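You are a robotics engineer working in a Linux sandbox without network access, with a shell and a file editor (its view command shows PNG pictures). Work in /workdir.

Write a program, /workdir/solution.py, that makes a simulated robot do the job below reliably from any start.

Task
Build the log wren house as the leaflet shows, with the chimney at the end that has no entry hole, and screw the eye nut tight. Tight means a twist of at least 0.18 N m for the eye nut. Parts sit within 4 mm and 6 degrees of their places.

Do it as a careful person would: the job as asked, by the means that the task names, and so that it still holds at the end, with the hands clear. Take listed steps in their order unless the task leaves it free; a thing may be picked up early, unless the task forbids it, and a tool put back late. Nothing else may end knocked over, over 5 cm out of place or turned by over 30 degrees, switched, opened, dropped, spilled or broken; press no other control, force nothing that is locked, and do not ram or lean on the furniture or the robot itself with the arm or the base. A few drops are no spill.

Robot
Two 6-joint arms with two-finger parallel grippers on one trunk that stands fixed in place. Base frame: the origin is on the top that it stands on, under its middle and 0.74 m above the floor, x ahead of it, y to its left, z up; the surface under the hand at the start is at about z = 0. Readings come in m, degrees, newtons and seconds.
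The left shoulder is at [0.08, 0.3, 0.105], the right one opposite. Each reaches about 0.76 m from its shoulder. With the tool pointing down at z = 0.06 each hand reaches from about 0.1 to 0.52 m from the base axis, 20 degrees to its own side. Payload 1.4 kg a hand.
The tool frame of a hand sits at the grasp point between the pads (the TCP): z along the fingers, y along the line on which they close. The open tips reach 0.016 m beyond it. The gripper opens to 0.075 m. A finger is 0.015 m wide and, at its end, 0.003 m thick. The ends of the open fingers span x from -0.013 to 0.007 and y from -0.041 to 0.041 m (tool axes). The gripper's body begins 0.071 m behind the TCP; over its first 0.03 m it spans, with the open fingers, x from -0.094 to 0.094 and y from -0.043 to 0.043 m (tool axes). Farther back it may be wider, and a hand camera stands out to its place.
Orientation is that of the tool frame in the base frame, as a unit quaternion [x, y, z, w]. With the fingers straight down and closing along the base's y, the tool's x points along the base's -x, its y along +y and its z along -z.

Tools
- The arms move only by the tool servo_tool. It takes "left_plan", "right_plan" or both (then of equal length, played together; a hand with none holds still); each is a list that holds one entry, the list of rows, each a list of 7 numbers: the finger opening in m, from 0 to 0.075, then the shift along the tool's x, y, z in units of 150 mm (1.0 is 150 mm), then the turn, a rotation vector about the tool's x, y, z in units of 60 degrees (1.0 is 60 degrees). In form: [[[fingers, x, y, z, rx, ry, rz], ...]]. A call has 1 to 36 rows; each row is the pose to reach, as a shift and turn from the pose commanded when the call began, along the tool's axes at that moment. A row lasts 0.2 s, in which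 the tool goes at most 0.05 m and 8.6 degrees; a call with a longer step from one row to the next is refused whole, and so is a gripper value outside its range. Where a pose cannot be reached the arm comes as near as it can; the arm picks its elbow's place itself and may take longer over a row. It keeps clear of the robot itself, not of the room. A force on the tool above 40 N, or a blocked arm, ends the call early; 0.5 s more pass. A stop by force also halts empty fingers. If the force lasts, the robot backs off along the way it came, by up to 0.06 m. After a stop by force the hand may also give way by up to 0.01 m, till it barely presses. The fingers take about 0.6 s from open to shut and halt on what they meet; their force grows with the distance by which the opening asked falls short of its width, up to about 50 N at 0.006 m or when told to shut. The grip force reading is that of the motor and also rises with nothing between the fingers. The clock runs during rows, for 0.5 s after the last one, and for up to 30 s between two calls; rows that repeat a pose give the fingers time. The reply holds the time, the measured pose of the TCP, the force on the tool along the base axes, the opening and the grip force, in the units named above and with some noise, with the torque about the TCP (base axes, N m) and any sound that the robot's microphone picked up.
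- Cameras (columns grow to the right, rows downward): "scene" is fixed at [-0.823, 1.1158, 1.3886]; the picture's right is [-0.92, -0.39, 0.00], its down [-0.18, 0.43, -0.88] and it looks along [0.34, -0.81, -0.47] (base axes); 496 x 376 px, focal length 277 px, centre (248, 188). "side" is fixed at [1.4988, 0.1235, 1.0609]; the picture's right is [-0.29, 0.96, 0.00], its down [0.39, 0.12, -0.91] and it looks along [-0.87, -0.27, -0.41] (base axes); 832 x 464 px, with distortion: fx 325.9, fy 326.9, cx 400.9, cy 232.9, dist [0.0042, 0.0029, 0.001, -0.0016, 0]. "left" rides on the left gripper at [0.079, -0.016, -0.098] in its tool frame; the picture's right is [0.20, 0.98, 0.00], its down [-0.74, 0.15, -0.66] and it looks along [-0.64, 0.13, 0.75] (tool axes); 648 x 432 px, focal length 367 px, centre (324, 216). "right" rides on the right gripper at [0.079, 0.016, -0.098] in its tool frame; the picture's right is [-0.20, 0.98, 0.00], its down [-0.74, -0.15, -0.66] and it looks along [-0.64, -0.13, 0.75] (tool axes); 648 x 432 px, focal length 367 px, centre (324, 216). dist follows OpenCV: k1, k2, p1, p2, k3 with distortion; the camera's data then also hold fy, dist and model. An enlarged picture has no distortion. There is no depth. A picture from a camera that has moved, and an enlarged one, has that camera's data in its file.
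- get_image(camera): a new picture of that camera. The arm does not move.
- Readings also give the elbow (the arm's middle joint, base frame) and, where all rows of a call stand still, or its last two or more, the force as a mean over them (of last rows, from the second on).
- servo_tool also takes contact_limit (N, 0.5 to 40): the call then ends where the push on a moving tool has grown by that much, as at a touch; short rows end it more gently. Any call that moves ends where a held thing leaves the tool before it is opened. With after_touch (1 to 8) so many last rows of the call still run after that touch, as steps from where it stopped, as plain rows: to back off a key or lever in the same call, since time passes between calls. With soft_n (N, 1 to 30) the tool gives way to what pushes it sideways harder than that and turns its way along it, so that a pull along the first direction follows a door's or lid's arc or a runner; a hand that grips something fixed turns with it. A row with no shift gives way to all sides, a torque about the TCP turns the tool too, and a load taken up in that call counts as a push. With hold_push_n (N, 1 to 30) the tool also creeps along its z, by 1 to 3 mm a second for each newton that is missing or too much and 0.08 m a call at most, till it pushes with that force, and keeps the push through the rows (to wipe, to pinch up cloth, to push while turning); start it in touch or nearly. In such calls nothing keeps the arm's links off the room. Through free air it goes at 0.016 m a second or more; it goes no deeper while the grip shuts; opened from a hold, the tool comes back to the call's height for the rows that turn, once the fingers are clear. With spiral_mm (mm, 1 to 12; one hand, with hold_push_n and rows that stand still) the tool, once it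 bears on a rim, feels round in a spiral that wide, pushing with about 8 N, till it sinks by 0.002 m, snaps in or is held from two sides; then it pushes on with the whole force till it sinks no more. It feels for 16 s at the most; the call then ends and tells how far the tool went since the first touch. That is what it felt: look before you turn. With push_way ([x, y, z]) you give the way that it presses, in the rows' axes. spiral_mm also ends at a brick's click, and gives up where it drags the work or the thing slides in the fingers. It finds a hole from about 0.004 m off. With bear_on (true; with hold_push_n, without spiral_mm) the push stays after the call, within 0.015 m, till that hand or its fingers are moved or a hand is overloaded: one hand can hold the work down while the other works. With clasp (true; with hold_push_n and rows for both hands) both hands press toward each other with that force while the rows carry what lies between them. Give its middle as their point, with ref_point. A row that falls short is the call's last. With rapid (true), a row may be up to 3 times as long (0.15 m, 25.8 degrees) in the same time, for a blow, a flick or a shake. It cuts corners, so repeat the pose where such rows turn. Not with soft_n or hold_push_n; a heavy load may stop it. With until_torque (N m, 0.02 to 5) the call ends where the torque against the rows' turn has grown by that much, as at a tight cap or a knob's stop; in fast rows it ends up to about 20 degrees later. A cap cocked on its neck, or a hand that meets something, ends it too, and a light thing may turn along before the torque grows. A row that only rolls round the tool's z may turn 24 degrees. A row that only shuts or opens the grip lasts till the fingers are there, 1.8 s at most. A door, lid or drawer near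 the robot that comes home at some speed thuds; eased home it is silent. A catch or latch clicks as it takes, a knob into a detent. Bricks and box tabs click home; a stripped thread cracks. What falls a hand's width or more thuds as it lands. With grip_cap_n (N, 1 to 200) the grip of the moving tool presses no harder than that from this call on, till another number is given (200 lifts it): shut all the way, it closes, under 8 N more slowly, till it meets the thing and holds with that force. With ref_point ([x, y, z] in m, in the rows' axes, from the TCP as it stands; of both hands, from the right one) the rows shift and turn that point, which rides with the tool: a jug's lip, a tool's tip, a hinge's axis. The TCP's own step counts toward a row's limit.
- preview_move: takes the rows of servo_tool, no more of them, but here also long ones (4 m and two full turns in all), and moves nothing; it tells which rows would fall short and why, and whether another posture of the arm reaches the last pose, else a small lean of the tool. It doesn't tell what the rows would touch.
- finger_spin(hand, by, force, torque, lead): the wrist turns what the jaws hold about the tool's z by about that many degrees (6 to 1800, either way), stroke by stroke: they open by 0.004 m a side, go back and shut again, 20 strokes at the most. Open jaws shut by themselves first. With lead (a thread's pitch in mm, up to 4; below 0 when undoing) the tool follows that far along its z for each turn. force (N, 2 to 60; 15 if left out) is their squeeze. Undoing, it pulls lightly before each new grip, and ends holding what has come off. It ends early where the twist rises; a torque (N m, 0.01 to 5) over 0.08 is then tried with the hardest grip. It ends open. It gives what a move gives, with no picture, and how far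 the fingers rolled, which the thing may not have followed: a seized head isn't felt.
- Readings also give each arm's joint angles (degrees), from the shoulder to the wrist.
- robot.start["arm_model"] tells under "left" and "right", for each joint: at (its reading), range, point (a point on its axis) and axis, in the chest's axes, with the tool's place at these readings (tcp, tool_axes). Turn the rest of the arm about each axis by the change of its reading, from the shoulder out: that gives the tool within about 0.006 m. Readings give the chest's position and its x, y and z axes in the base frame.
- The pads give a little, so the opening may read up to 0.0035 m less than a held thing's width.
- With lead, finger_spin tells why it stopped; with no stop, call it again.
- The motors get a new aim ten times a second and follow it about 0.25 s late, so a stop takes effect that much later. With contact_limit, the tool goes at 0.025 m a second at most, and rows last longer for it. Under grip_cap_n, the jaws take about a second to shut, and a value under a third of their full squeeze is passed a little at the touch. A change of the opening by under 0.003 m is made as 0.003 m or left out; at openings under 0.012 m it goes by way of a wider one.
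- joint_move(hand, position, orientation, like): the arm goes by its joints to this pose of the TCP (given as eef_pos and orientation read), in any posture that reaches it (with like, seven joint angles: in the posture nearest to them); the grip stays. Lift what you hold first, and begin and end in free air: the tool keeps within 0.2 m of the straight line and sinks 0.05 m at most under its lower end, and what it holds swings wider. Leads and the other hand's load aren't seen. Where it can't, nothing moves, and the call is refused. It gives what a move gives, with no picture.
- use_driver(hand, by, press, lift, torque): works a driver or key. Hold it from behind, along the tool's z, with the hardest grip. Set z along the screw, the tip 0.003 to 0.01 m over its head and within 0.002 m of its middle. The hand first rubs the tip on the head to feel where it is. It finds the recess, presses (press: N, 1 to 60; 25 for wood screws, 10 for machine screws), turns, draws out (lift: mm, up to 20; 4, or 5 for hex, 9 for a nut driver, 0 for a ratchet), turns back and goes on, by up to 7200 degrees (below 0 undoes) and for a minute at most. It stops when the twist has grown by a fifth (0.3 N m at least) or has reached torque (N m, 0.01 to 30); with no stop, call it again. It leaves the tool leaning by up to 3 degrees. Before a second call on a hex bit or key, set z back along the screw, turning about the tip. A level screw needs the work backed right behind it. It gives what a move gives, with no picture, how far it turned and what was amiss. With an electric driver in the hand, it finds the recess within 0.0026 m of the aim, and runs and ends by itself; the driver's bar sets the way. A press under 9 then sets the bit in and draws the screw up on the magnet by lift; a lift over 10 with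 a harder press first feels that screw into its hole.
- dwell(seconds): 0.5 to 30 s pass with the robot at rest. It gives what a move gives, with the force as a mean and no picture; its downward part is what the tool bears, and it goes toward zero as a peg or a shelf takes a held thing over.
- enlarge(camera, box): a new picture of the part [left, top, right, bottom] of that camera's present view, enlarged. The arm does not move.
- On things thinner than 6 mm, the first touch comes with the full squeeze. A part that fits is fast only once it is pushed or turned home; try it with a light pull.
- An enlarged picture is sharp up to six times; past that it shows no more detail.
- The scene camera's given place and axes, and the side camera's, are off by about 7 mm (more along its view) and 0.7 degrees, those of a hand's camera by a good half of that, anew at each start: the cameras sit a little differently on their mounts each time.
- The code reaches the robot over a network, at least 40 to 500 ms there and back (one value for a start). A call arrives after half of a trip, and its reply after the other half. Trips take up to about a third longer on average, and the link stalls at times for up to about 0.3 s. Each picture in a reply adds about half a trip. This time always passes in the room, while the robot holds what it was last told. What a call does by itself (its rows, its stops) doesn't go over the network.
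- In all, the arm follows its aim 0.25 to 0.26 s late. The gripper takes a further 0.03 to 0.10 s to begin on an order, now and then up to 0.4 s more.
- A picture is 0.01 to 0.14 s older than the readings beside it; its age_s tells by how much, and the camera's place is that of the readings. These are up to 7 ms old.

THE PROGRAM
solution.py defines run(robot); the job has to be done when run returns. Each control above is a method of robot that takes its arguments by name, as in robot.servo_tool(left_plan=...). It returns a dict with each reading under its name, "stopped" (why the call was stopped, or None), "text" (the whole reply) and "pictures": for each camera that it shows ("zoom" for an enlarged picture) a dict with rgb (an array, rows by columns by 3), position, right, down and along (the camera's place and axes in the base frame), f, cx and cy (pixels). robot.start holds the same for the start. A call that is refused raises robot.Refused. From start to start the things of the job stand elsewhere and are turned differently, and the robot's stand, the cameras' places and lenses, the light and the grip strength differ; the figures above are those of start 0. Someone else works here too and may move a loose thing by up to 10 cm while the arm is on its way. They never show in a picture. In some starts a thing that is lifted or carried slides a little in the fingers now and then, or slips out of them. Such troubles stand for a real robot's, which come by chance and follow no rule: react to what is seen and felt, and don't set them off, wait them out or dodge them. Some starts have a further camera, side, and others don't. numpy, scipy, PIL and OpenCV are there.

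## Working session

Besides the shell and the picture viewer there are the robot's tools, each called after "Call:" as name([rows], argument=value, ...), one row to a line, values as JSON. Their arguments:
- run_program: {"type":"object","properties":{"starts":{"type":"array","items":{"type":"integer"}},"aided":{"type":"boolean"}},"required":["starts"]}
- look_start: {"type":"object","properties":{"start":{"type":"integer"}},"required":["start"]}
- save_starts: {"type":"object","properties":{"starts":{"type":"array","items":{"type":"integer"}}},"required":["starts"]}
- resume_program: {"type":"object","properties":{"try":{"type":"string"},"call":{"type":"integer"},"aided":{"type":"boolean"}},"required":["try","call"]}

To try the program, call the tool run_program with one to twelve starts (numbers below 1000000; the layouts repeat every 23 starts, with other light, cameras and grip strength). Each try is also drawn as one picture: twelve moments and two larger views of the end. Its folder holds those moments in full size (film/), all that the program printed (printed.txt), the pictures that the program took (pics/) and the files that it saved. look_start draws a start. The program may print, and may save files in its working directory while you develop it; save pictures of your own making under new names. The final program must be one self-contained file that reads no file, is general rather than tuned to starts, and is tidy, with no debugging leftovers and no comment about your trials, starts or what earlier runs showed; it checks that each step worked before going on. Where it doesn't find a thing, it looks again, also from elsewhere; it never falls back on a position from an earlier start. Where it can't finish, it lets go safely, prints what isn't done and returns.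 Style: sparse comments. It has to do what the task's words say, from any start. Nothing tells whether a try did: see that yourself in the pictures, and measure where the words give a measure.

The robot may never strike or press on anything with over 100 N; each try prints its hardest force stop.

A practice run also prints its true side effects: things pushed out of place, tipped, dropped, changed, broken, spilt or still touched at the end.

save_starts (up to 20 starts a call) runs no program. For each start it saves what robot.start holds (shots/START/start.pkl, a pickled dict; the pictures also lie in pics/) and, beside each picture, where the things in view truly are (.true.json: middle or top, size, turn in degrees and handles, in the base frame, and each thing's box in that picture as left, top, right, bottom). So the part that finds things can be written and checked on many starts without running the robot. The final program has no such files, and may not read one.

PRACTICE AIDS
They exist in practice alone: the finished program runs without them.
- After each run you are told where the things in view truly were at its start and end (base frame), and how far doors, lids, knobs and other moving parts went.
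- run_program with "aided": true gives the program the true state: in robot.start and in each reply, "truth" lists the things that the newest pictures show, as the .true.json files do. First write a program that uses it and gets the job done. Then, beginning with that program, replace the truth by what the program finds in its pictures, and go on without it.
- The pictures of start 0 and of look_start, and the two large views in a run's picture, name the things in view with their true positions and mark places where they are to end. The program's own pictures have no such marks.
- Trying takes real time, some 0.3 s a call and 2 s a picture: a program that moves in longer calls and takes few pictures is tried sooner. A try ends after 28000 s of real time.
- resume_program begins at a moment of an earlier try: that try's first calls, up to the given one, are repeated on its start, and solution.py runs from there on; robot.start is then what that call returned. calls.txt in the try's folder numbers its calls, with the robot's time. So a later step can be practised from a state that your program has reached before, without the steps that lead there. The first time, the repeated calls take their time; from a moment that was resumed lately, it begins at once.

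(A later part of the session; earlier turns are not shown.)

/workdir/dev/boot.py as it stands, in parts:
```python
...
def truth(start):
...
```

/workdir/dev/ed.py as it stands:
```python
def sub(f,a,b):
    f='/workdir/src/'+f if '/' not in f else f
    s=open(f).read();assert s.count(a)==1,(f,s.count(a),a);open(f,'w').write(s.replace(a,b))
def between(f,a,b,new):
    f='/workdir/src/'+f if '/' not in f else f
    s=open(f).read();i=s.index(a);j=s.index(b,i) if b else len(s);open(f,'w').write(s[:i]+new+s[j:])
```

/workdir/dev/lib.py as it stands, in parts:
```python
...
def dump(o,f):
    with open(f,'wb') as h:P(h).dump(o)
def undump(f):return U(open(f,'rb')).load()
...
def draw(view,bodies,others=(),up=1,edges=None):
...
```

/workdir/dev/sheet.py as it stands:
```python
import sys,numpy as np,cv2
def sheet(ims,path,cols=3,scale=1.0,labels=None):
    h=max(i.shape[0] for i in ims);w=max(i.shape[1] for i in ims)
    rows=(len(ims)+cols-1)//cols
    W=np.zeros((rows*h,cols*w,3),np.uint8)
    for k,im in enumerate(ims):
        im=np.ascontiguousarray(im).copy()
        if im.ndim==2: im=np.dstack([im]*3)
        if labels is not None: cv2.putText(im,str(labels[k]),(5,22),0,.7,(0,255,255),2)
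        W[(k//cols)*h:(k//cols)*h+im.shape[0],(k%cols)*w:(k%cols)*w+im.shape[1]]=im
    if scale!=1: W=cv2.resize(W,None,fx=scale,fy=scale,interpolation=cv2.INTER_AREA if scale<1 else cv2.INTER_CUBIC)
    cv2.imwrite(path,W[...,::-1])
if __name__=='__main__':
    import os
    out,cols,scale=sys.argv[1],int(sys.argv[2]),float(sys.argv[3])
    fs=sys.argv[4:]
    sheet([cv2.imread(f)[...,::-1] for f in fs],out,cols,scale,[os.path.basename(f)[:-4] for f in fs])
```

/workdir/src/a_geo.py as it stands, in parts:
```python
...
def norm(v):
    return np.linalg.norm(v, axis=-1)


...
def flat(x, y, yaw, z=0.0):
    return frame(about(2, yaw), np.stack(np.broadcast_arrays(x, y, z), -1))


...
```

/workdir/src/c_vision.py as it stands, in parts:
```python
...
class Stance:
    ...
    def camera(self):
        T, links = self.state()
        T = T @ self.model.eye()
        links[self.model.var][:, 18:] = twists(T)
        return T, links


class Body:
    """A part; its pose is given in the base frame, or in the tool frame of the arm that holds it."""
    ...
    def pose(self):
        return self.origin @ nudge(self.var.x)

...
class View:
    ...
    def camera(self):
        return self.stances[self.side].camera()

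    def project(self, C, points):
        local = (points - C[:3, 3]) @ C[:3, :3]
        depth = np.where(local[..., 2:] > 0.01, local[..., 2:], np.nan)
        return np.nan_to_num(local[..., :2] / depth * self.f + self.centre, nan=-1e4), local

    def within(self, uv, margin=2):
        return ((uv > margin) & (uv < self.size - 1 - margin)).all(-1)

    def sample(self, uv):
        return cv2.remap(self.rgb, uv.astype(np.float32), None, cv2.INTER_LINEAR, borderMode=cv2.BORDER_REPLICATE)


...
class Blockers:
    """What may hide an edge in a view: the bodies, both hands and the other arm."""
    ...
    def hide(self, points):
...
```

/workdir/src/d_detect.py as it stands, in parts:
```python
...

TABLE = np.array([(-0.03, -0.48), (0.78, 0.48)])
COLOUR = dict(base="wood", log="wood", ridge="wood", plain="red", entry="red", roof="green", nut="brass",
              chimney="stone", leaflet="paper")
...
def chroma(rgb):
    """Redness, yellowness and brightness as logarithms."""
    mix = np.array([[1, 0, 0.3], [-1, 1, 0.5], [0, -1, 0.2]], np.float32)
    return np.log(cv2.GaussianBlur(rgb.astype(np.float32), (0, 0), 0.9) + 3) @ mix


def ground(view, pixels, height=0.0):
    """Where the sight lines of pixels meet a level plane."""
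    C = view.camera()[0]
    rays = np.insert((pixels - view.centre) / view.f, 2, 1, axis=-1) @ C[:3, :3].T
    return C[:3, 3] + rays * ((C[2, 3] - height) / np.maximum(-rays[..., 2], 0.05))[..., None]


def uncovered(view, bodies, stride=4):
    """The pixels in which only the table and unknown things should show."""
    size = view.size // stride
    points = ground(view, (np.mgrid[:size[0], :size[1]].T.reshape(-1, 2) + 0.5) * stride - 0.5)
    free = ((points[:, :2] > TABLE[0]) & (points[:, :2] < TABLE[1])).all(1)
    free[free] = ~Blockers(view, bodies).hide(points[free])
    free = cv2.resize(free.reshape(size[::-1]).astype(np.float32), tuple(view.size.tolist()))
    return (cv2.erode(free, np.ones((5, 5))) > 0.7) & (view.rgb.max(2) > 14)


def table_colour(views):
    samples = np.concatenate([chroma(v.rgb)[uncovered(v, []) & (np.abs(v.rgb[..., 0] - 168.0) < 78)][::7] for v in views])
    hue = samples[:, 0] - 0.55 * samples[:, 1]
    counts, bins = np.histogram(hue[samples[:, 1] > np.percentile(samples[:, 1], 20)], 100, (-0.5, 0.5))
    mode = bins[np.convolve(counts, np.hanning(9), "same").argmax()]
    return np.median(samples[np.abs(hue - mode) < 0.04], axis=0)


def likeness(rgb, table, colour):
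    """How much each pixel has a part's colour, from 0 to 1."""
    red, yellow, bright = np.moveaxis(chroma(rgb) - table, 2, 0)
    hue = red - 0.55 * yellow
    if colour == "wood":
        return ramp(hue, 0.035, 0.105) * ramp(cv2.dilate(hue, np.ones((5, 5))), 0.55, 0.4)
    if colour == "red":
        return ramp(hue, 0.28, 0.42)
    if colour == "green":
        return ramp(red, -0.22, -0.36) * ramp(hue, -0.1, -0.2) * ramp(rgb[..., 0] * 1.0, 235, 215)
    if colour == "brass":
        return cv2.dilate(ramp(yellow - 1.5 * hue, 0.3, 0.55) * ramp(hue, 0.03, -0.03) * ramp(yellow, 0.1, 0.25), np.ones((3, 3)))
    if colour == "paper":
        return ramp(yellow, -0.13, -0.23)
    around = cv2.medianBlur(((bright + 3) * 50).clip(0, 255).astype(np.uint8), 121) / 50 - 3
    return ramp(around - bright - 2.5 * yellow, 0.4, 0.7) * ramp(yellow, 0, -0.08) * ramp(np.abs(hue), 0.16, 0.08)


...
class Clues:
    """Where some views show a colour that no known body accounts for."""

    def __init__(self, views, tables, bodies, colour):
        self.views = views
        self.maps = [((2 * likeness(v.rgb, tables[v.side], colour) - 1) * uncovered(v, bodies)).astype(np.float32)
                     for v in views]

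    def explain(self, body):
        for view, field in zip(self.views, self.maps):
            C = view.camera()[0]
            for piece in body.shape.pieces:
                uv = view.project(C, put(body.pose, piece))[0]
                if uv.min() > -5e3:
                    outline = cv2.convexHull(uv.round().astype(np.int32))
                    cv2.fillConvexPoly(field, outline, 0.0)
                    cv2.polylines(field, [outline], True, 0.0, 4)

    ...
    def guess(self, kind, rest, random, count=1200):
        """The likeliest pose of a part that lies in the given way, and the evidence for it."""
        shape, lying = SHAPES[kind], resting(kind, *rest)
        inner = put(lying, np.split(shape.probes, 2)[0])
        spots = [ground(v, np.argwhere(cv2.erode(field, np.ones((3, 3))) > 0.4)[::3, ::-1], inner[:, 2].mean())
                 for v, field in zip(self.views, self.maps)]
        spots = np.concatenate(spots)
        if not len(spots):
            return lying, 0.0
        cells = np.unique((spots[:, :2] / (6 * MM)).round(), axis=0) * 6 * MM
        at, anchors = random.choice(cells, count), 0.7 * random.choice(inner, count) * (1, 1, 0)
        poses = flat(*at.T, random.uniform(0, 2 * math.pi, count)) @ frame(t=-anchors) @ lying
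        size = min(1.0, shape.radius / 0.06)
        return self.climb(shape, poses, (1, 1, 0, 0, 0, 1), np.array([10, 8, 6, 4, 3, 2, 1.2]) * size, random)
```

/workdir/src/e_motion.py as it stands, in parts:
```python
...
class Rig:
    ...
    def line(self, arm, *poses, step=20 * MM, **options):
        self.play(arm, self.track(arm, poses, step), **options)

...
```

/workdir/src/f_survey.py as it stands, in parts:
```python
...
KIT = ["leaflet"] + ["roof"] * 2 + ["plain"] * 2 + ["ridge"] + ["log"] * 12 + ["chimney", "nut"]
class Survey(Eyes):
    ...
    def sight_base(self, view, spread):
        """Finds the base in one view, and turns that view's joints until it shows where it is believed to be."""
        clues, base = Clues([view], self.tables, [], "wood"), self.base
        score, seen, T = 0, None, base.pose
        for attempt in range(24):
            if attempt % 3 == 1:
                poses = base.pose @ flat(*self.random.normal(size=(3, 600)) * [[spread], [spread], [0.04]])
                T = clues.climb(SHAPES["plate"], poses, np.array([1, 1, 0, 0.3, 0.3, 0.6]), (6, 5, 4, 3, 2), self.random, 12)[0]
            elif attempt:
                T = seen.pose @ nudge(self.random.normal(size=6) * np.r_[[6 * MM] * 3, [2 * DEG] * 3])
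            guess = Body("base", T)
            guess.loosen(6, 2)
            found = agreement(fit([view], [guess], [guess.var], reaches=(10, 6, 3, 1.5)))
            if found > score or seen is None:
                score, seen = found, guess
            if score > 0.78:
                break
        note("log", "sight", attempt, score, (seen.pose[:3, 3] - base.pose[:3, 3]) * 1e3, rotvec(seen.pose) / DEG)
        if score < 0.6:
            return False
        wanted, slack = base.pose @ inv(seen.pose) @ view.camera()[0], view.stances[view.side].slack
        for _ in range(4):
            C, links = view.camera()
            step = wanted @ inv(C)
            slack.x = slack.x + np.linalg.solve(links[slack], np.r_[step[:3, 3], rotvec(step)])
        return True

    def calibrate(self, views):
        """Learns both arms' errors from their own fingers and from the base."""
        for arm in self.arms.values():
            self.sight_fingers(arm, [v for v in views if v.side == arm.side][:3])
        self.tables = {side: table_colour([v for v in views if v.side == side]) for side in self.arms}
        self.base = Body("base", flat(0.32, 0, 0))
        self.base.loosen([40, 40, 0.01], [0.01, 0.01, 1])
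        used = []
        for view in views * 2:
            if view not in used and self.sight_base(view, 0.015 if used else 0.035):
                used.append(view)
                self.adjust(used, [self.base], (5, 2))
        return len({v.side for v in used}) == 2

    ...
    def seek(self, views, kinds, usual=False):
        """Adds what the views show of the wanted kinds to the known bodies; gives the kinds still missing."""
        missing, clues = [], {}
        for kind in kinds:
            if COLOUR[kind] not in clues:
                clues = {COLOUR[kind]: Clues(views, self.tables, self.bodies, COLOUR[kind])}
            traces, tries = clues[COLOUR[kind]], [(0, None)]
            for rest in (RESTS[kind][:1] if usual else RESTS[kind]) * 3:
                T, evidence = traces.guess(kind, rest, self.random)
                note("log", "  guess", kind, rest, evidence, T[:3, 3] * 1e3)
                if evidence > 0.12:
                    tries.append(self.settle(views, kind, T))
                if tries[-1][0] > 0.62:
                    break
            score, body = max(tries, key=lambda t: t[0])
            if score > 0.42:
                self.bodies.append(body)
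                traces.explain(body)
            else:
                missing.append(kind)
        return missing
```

View /workdir/v/a.png

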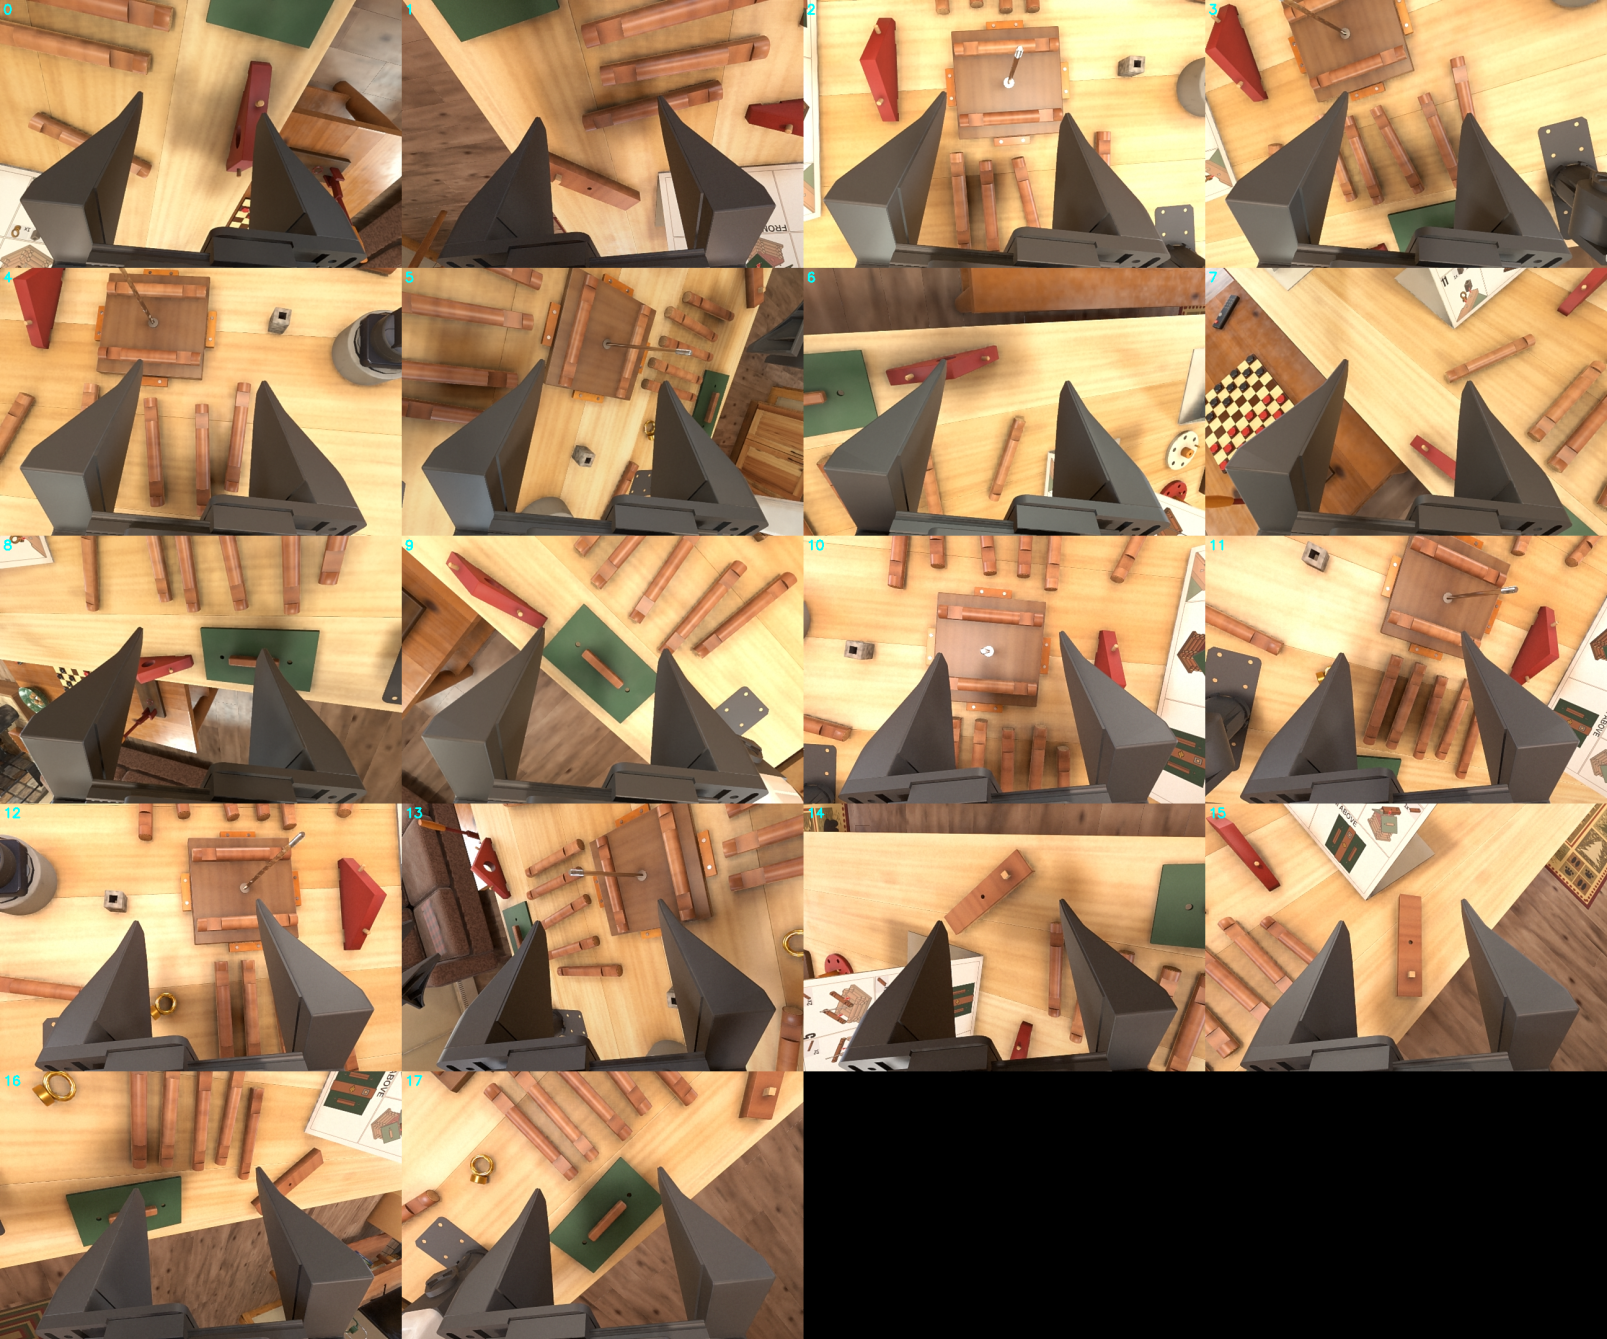

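```bash
cd /workdir/dev; cat > t31.py <<'E'
from lib import *
import lib
lib.note=lambda *a:None
ims=[]
for s in (0,2,4,7,10,13):
    job,V=undump(glob.glob(f'/workdir/runs/*_start{s}/survey.pkl')[0]);job.__class__=Survey
    job.calibrate([V[i] for i in(2,10,4,12,3,11,5,13)]);dump((job,V),f'/tmp/cal{s}.pkl')
    xs=np.arange(-.15,.85,.0025);ys=np.arange(.6,-.6,-.0025)
    P=np.stack([*np.meshgrid(xs,ys),np.zeros((len(ys),len(xs)))],-1);S=[]
    for v in V:
        uv,loc=v.project(v.camera()[0],P);ok=v.within(uv);ok[ok]=~Blockers(v,[]).hide(P[ok])
        S.append(np.where(ok[...,None],v.sample(uv).astype(np.float32),np.nan))
    im=np.nan_to_num(np.nanmedian(S,0)).astype(np.uint8).copy()
    for y in(.48,.44,-.44,-.48):cv2.line(im,(0,int((.6-y)/.0025)),(400,int((.6-y)/.0025)),(0,255,255),1)
    for x in(-.03,.6,.78):cv2.line(im,(int((x+.15)/.0025),0),(int((x+.15)/.0025),480),(0,255,255),1)
    ims.append(im)
sheet(ims,'/workdir/v/a.png',3,1.25,[0,2,4,7,10,13])
E
python t31.py 2>&1 | grep -v -i warn
```

```text
  im=np.nan_to_num(np.nanmedian(S,0)).astype(np.uint8).copy()
```

View /workdir/v/a.png

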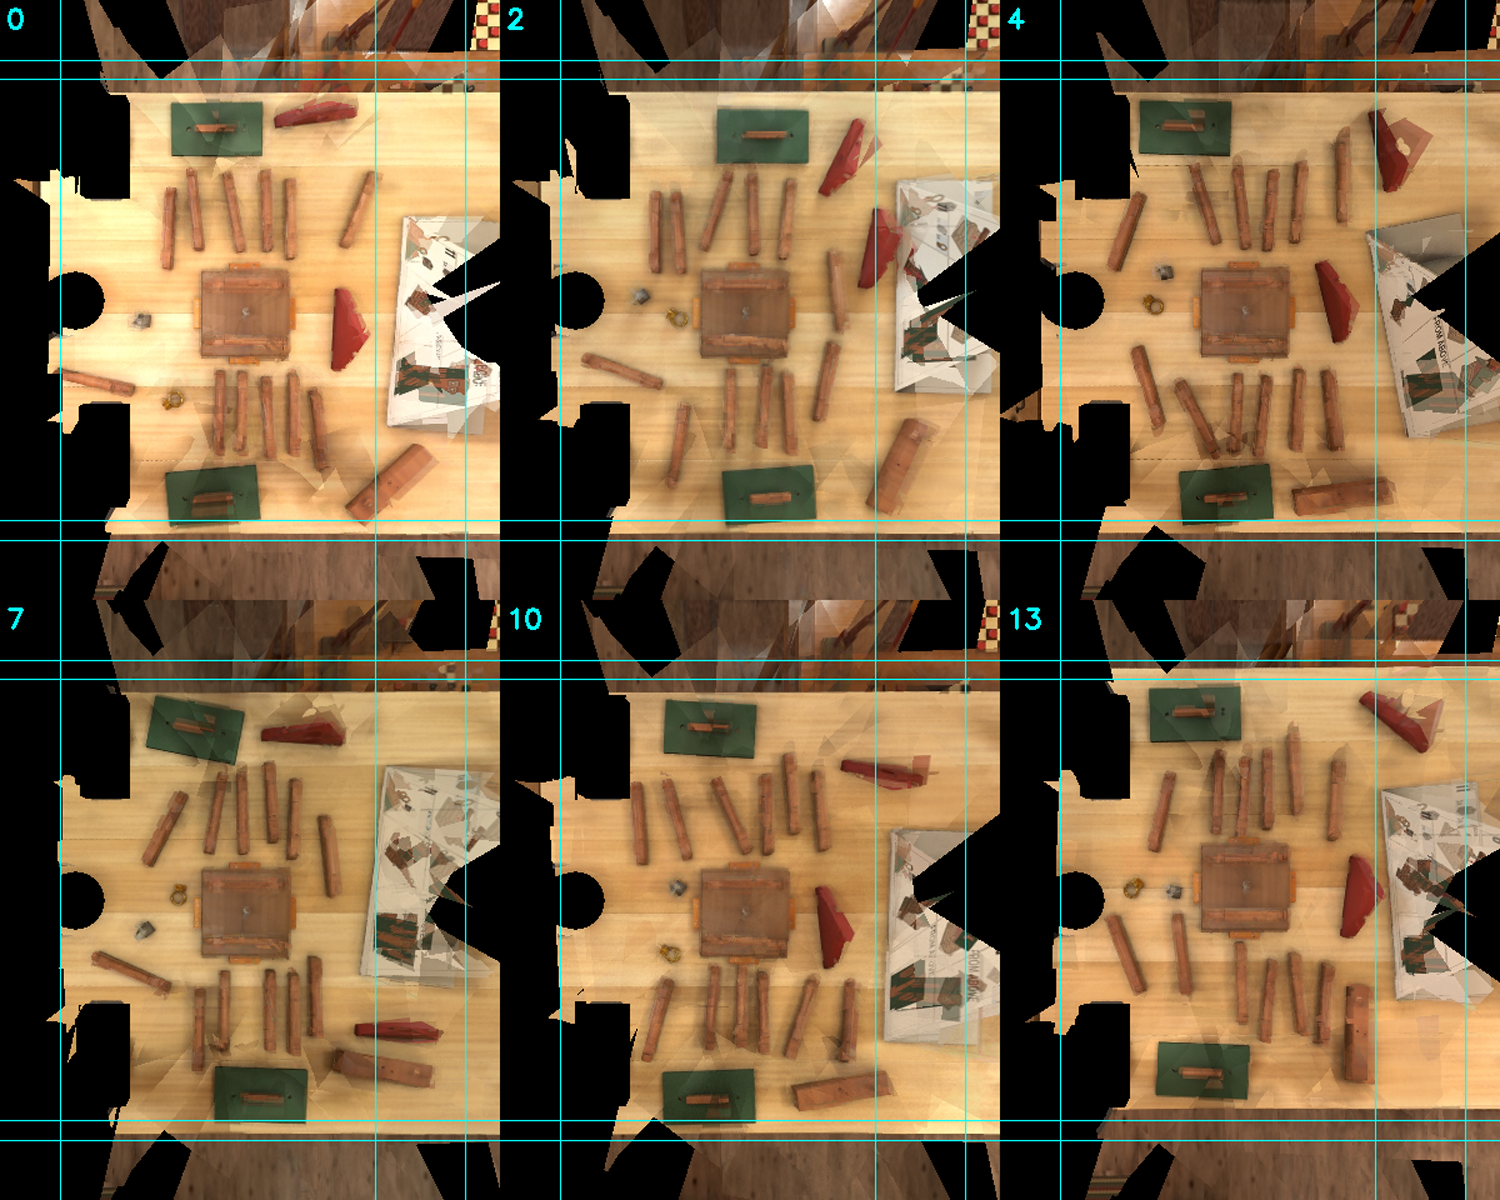

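```bash
cd /workdir/dev; python - <<'E'
from ed import *
sub('d_detect.py','TABLE = np.array([(-0.03, -0.48), (0.78, 0.48)])\n','')
between('d_detect.py','def uncovered(','def likeness(','''class Table:
    """The table's colour in each camera, and its extent."""

    def __init__(self, views):
        self.low, self.high = np.array([-0.06, -0.4]), np.array([0.78, 0.4])
        self.colours = {side: self.colour([v for v in views if v.side == side]) for side in (1, -1)}

    def uncovered(self, view, bodies, stride=4):
        """The pixels in which only the table and unknown things should show."""
        size = view.size // stride
        points = ground(view, (np.mgrid[:size[0], :size[1]].T.reshape(-1, 2) + 0.5) * stride - 0.5)
        free = ((points[:, :2] > self.low) & (points[:, :2] < self.high)).all(1)
        free[free] = ~Blockers(view, bodies).hide(points[free])
        free = cv2.resize(free.reshape(size[::-1]).astype(np.float32), tuple(view.size.tolist()))
        return (cv2.erode(free, np.ones((5, 5))) > 0.7) & (view.rgb.max(2) > 14)

    def colour(self, views):
        samples = np.concatenate([chroma(v.rgb)[self.uncovered(v, []) & (np.abs(v.rgb[..., 0] - 168.0) < 78)][::7]
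                                  for v in views])
        hue = samples[:, 0] - 0.55 * samples[:, 1]
        counts, bins = np.histogram(hue[samples[:, 1] > np.percentile(samples[:, 1], 20)], 100, (-0.5, 0.5))
        mode = bins[np.convolve(counts, np.hanning(9), "same").argmax()]
        return np.median(samples[np.abs(hue - mode) < 0.04], axis=0)

    def find_sides(self, views):
        """Its sides are where the brightness falls most on the way out."""
        ys = np.arange(0.36, 0.56, 0.002)
        for side, bound in ((1, self.high), (-1, self.low)):
            points, falls = np.stack(np.meshgrid(np.arange(0.15, 0.75, 0.01), side * ys, 0.0), -1)[:, :, 0], 0
            for view in views:
                uv = view.project(view.camera()[0], points)[0]
                seen = view.within(uv)
                seen[seen] = ~Blockers(view, []).hide(points[seen])
                bright = np.log(view.sample(uv)[..., 1] + 3.0)
                falls += (np.clip(bright[:-3] - bright[3:], -0.4, 0.4) * (seen[:-3] & seen[3:])).sum(1)
            bound[1] = side * (ys[falls.argmax()] - 2 * MM)

    def shows(self, view, bodies, colour):
        """From 1 where the colour shows on the table to -1 where another does; 0 where the table is hidden."""
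        like = likeness(view.rgb, self.colours[view.side], colour)
        return ((2 * like - 1) * self.uncovered(view, bodies)).astype(np.float32)


''')
between('d_detect.py','    def __init__(self, views, tables, bodies, colour):','    def explain','''    def __init__(self, views, table, bodies, colour):
        self.views, self.maps = views, [table.shows(v, bodies, colour) for v in views]

''')
sub('d_detect.py','''        poses = flat(*at.T, random.uniform(0, 2 * math.pi, count)) @''','''        poses = flat(*at.T, random.uniform(-1, 1, count) * (0.3 if kind == "leaflet" else math.pi)) @''')
sub('f_survey.py','Clues([view], self.tables,','Clues([view], self.table,')
sub('f_survey.py','''        self.tables = {side: table_colour([v for v in views if v.side == side]) for side in self.arms}
''','''        self.table = Table(views)
''')
sub('f_survey.py','Clues(views, self.tables,','Clues(views, self.table,')
E
cat > t29.py <<'E'
from lib import *
from boot import truth
import lib
def go(s):
    job,V=undump(f'/tmp/cal{s}.pkl');t=time.time();job.table=Table(V[2:6]+V[10:14]);job.table.find_sides(V);print(job.table.low*1e3,job.table.high*1e3)
    job.cleats=Body('cleats',job.base.pose);job.bodies=[job.base,job.cleats];t1=time.time()
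    miss=job.seek(V,KIT,True);t2=time.time()
    print('START',s,'missing',miss,t1-t,t2-t1)
    return job,V
if __name__=='__main__':
    ims=[]
    for s in map(int,sys.argv[1:]):
        job,V=go(s);dump((job,V),f'/tmp/boot{s}.pkl')
        for b in truth(s):
            c=min((c for c in job.bodies if COLOUR.get(c.kind)==COLOUR[b.kind]),key=lambda c:norm(c.pose[:2,3]-b.pose[:2,3]));print(f'{norm(c.pose[:2,3]-b.pose[:2,3])*1e3:.1f}',end=' ')
        print()
        ims+=[draw(V[i],job.bodies) for i in(4,7,15)]
    sheet(ims,'/workdir/v/a.png',3,.8)
E
python t29.py 0 2 | cut -c1-130
```

```text
[ -60. -462.] [780. 410.]
[0 0s]   guess leaflet (0, 0) 0.52 [638.48 -49.64   0.  ]
[0 0s]    settle leaflet [0.61]
[0 0s]   guess leaflet (0, 0) 0.53 [638.06 -50.08   0.  ]
[0 0s]    settle leaflet [0.61]
[0 0s]   guess leaflet (0, 0) 0.50 [642.08 -50.3    0.  ]
[0 0s]    settle leaflet [0.53]
[0 0s]   guess roof (0, 0) 1.12 [320.27 355.58   0.  ]
[0 0s]    settle roof [0.38]
[0 0s]   guess roof (0, 0) 1.14 [322.81 380.34   0.  ]
[0 0s]    settle roof [0.45]
[0 0s]   guess roof (0, 0) 0.91 [282.24 355.95   0.  ]
[0 0s]    settle roof [0.45]
[0 0s]   guess roof (0, 0) 0.78 [ 297.36 -396.41    0.  ]
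[0 0s]    settle roof [0.25]
[0 0s]   guess roof (0, 0) 0.77 [ 294.69 -397.93    0.  ]
[0 0s]    settle roof [0.2]
[0 0s]   guess roof (0, 0) 0.76 [ 279.71 -408.94    0.  ]
[0 0s]    settle roof [0.23]
[0 0s]   guess plain (0, 0) 2.89 [520.65 -65.52   0.  ]
[0 0s]    settle plain [0.82]
[0 0s]   guess plain (0, 0) 1.96 [486.57 365.97   0.  ]
[0 0s]    settle plain [0.63]
[0 0s]   guess ridge (0, 0) 2.39 [ 633.84 -352.56    0.  ]
[0 0s]    settle ridge [0.51 0.52]
[0 0s]   guess ridge (0, 0) 2.37 [ 614.  -369.5   -0. ]
[0 0s]    settle ridge [0.57 0.57]
[0 0s]   guess ridge (0, 0) 2.29 [ 631.95 -355.08    0.  ]
[0 0s]    settle ridge [0.52 0.53]
[0 0s]   guess log (0, 0) 3.75 [239.12 178.29  10.55]
[0 0s]    settle log [0.84 0.71]
[0 0s]   guess log (0, 0) 4.13 [426.05 159.88  10.55]
[0 0s]    settle log [0.82 0.65]
[0 0s]   guess log (0, 0) 3.95 [380.77 177.27  10.55]
[0 0s]    settle log [0.82 0.66]
[0 0s]   guess log (0, 0) 3.63 [323.66 124.44  10.55]
[0 0s]    settle log [0.55 0.56]
[0 0s]   guess log (0, 0) 4.54 [315.06 174.14  10.55]
[0 0s]    settle log [0.86 0.71]
[0 0s]   guess log (0, 0) 3.51 [ 430.75 -228.66   10.55]
[0 0s]    settle log [0.72 0.54]
[0 0s]   guess log (0, 0) 3.74 [ 330.57 -217.42   10.55]
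[0 0s]    settle log [0.71 0.58]
[0 0s]   guess log (0, 0) 3.41 [ 480.8  -260.03   10.55]
[0 0s]    settle log [0.66 0.57]
[0 0s]   guess log (0, 0) 3.46 [190.24 138.29  10.55]
[0 0s]    settle log [0.85 0.66]
[0 0s]   guess log (0, 0) 3.39 [560.76 179.85  10.55]
[0 0s]    settle log [0.79 0.67]
[0 0s]   guess log (0, 0) 3.41 [ 381.38 -230.16   10.55]
[0 0s]    settle log [0.76 0.63]
[0 0s]   guess log (0, 0) 3.04 [ 288.89 -221.     10.55]
[0 0s]    settle log [0.71 0.57]
[0 0s]   guess log (0, 0) 1.64 [  41.18 -160.34   10.55]
[0 0s]    settle log [0.78 0.63]
[0 0s]   guess chimney (0, 0) 3.79 [137.44 -39.57   0.  ]
[0 0s]    settle chimney [0.86]
[0 0s]   guess nut (103, 0) 1.85 [ 179.24 -210.5    12.5 ]
[0 0s]    settle nut [0.67]
START 0 missing ['roof'] 0.7629177570343018 26.225903034210205
0.3 0.5 1.0 0.6 1.7 0.9 1.0 1.5 1.5 1.1 1.7 1.3 4.5 1.4 19.5 747.5 
[ -60. -460.] [780. 412.]
[0 0s]   guess leaflet (0, 0) 0.39 [614.04  16.75   0.  ]
[0 0s]    settle leaflet [0.22]
[0 0s]   guess leaflet (0, 0) 0.36 [616.65  22.96   0.  ]
[0 0s]    settle leaflet [0.24]
[0 0s]   guess leaflet (0, 0) 0.39 [613.92  16.85   0.  ]
[0 0s]    settle leaflet [0.22]
[0 0s]   guess roof (0, 0) 1.31 [ 390.32 -408.22    0.  ]
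[0 0s]    settle roof [0.21]
[0 0s]   guess roof (0, 0) 1.39 [ 389.13 -409.77    0.  ]
[0 0s]    settle roof [0.21]
[0 0s]   guess roof (0, 0) 1.42 [ 389.54 -408.37    0.  ]
[0 0s]    settle roof [0.21]
[0 0s]   guess roof (0, 0) 1.44 [ 390.02 -408.07    0.  ]
[0 0s]    settle roof [0.22]
[0 0s]   guess roof (0, 0) 0.93 [ 431.74 -394.85    0.  ]
[0 0s]    settle roof [0.19]
[0 0s]   guess roof (0, 0) 1.39 [ 389.85 -406.38    0.  ]
[0 0s]    settle roof [0.22]
[0 0s]   guess plain (0, 0) 2.22 [591.6  113.18   0.  ]
[0 0s]    settle plain [0.72]
[0 0s]   guess plain (0, 0) 1.80 [533.99 292.69   0.  ]
[0 0s]    settle plain [0.81]
[0 0s]   guess ridge (0, 0) 2.62 [ 635.81 -327.43    0.  ]
[0 0s]    settle ridge [0.73 0.77]
[0 0s]   guess log (0, 0) 5.24 [518.31  18.6   10.55]
[0 0s]    settle log [0.75 0.67]
[0 0s]   guess log (0, 0) 4.40 [282.63 177.46  10.55]
[0 0s]    settle log [0.78 0.67]
[0 0s]   guess log (0, 0) 4.45 [353.89 167.62  10.55]
[0 0s]    settle log [0.8  0.66]
[0 0s]   guess log (0, 0) 4.16 [ 493.79 -160.24   10.55]
[0 0s]    settle log [0.73 0.62]
[0 0s]   guess log (0, 0) 4.17 [418.92 158.66  10.55]
[0 0s]    settle log [0.74 0.61]
[0 0s]   guess log (0, 0) 4.12 [208.18 133.67  10.55]
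[0 0s]    settle log [0.78 0.66]
[0 0s]   guess log (0, 0) 3.87 [ 421.51 -222.97   10.55]
[0 0s]    settle log [0.73 0.58]
[0 0s]   guess log (0, 0) 3.58 [ 373.64 -210.57   10.55]
[0 0s]    settle log [0.75 0.63]
[0 0s]   guess log (0, 0) 3.54 [163.82 135.24  10.55]
[0 0s]    settle log [0.77 0.61]
[0 0s]   guess log (0, 0) 3.60 [ 309.85 -212.9    10.55]
[0 0s]    settle log [0.75 0.6 ]
[0 0s]   guess log (0, 0) 3.27 [  94.84 -138.56   10.55]
[0 0s]    settle log [0.84 0.68]
[0 0s]   guess log (0, 0) 1.24 [ 207.27 -281.88   10.55]
[0 0s]    settle log [0.8  0.64]
[0 0s]   guess chimney (0, 0) 3.87 [133.17   7.29   0.  ]
[0 0s]    settle chimney [0.82]
[0 0s]   guess nut (103, 0) 3.78 [189.15 -23.23  12.5 ]
[0 0s]    settle nut [0.75]
START 2 missing ['leaflet', 'roof', 'roof'] 0.6554262638092041 22.63743543624878
0.9 0.6 1.1 1.0 0.6 1.3 1.5 1.2 0.9 1.3 1.2 1.1 2.1 2.1 Traceback (most recent call last):
  File "/workdir/dev/t29.py", line 15, in <module>
    c=min((c for c in job.bodies if COLOUR.get(c.kind)==COLOUR[b.kind]),key=lambda c:norm(c.pose[:2,3]-b.pose[:2,3]));print(f'{norm(c.pose[:2,3]-b.pose[:2,3])*1e3:.1f}',end=' ')
ValueError: min() iterable argument is empty
```

```bash
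cd /workdir/dev; cat > t32.py <<'E'
from lib import *
ims=[]
for s in (0,2,10):
    job,V=undump(f'/tmp/cal{s}.pkl');job.table=Table(V[2:6]+V[10:14]);job.table.find_sides(V)
    for i in (9,17,14,15):
        v=V[i];c='green' if i!=15 else 'paper'
        m=job.table.shows(v,[],c);ims.append(np.hstack([v.rgb,np.dstack([(m*127+128).astype(np.uint8)]*3)]))
        if c=='green':
            ch=chroma(v.rgb)-job.table.colours[v.side];g=(v.rgb[...,1]>v.rgb[...,0]*1.05)&(v.rgb[...,1]>v.rgb[...,2]*1.1)
            if g.sum():print(s,i,np.percentile(ch[g],[5,50,95],axis=0).T.ravel(),np.percentile(ch[g][:,0]-.55*ch[g][:,1],[5,50,95]))
sheet(ims,'/workdir/v/a.png',3,.42)
E
python t32.py
```

```text
0 9 [-0.48 -0.44 -0.38 -0.16 -0.13 -0.1  -0.73 -0.38 -0.32] [-0.41 -0.37 -0.3 ]
0 17 [-0.45 -0.43 -0.37 -0.11 -0.03  0.09 -1.27 -0.98 -0.55] [-0.45 -0.41 -0.36]
0 14 [-0.41 -0.39 -0.36 -0.13 -0.12 -0.07 -0.9  -0.62 -0.43] [-0.36 -0.33 -0.29]
2 9 [-0.5  -0.45 -0.35 -0.12 -0.09 -0.06 -0.89 -0.7  -0.61] [-0.46 -0.4  -0.29]
2 17 [-0.5  -0.47 -0.38 -0.07 -0.04  0.06 -1.24 -0.76 -0.64] [-0.51 -0.45 -0.37]
2 14 [-0.47 -0.41 -0.33 -0.13 -0.09 -0.04 -0.97 -0.83 -0.68] [-0.44 -0.35 -0.27]
10 9 [-0.51 -0.46 -0.4  -0.14 -0.1  -0.06 -0.97 -0.67 -0.59] [-0.47 -0.4  -0.33]
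10 17 [-0.5  -0.46 -0.39 -0.11 -0.02  0.08 -1.35 -1.14 -0.78] [-0.52 -0.45 -0.37]
10 14 [-0.45 -0.43 -0.36 -0.14 -0.1  -0.05 -1.02 -0.72 -0.52] [-0.42 -0.37 -0.3 ]
```

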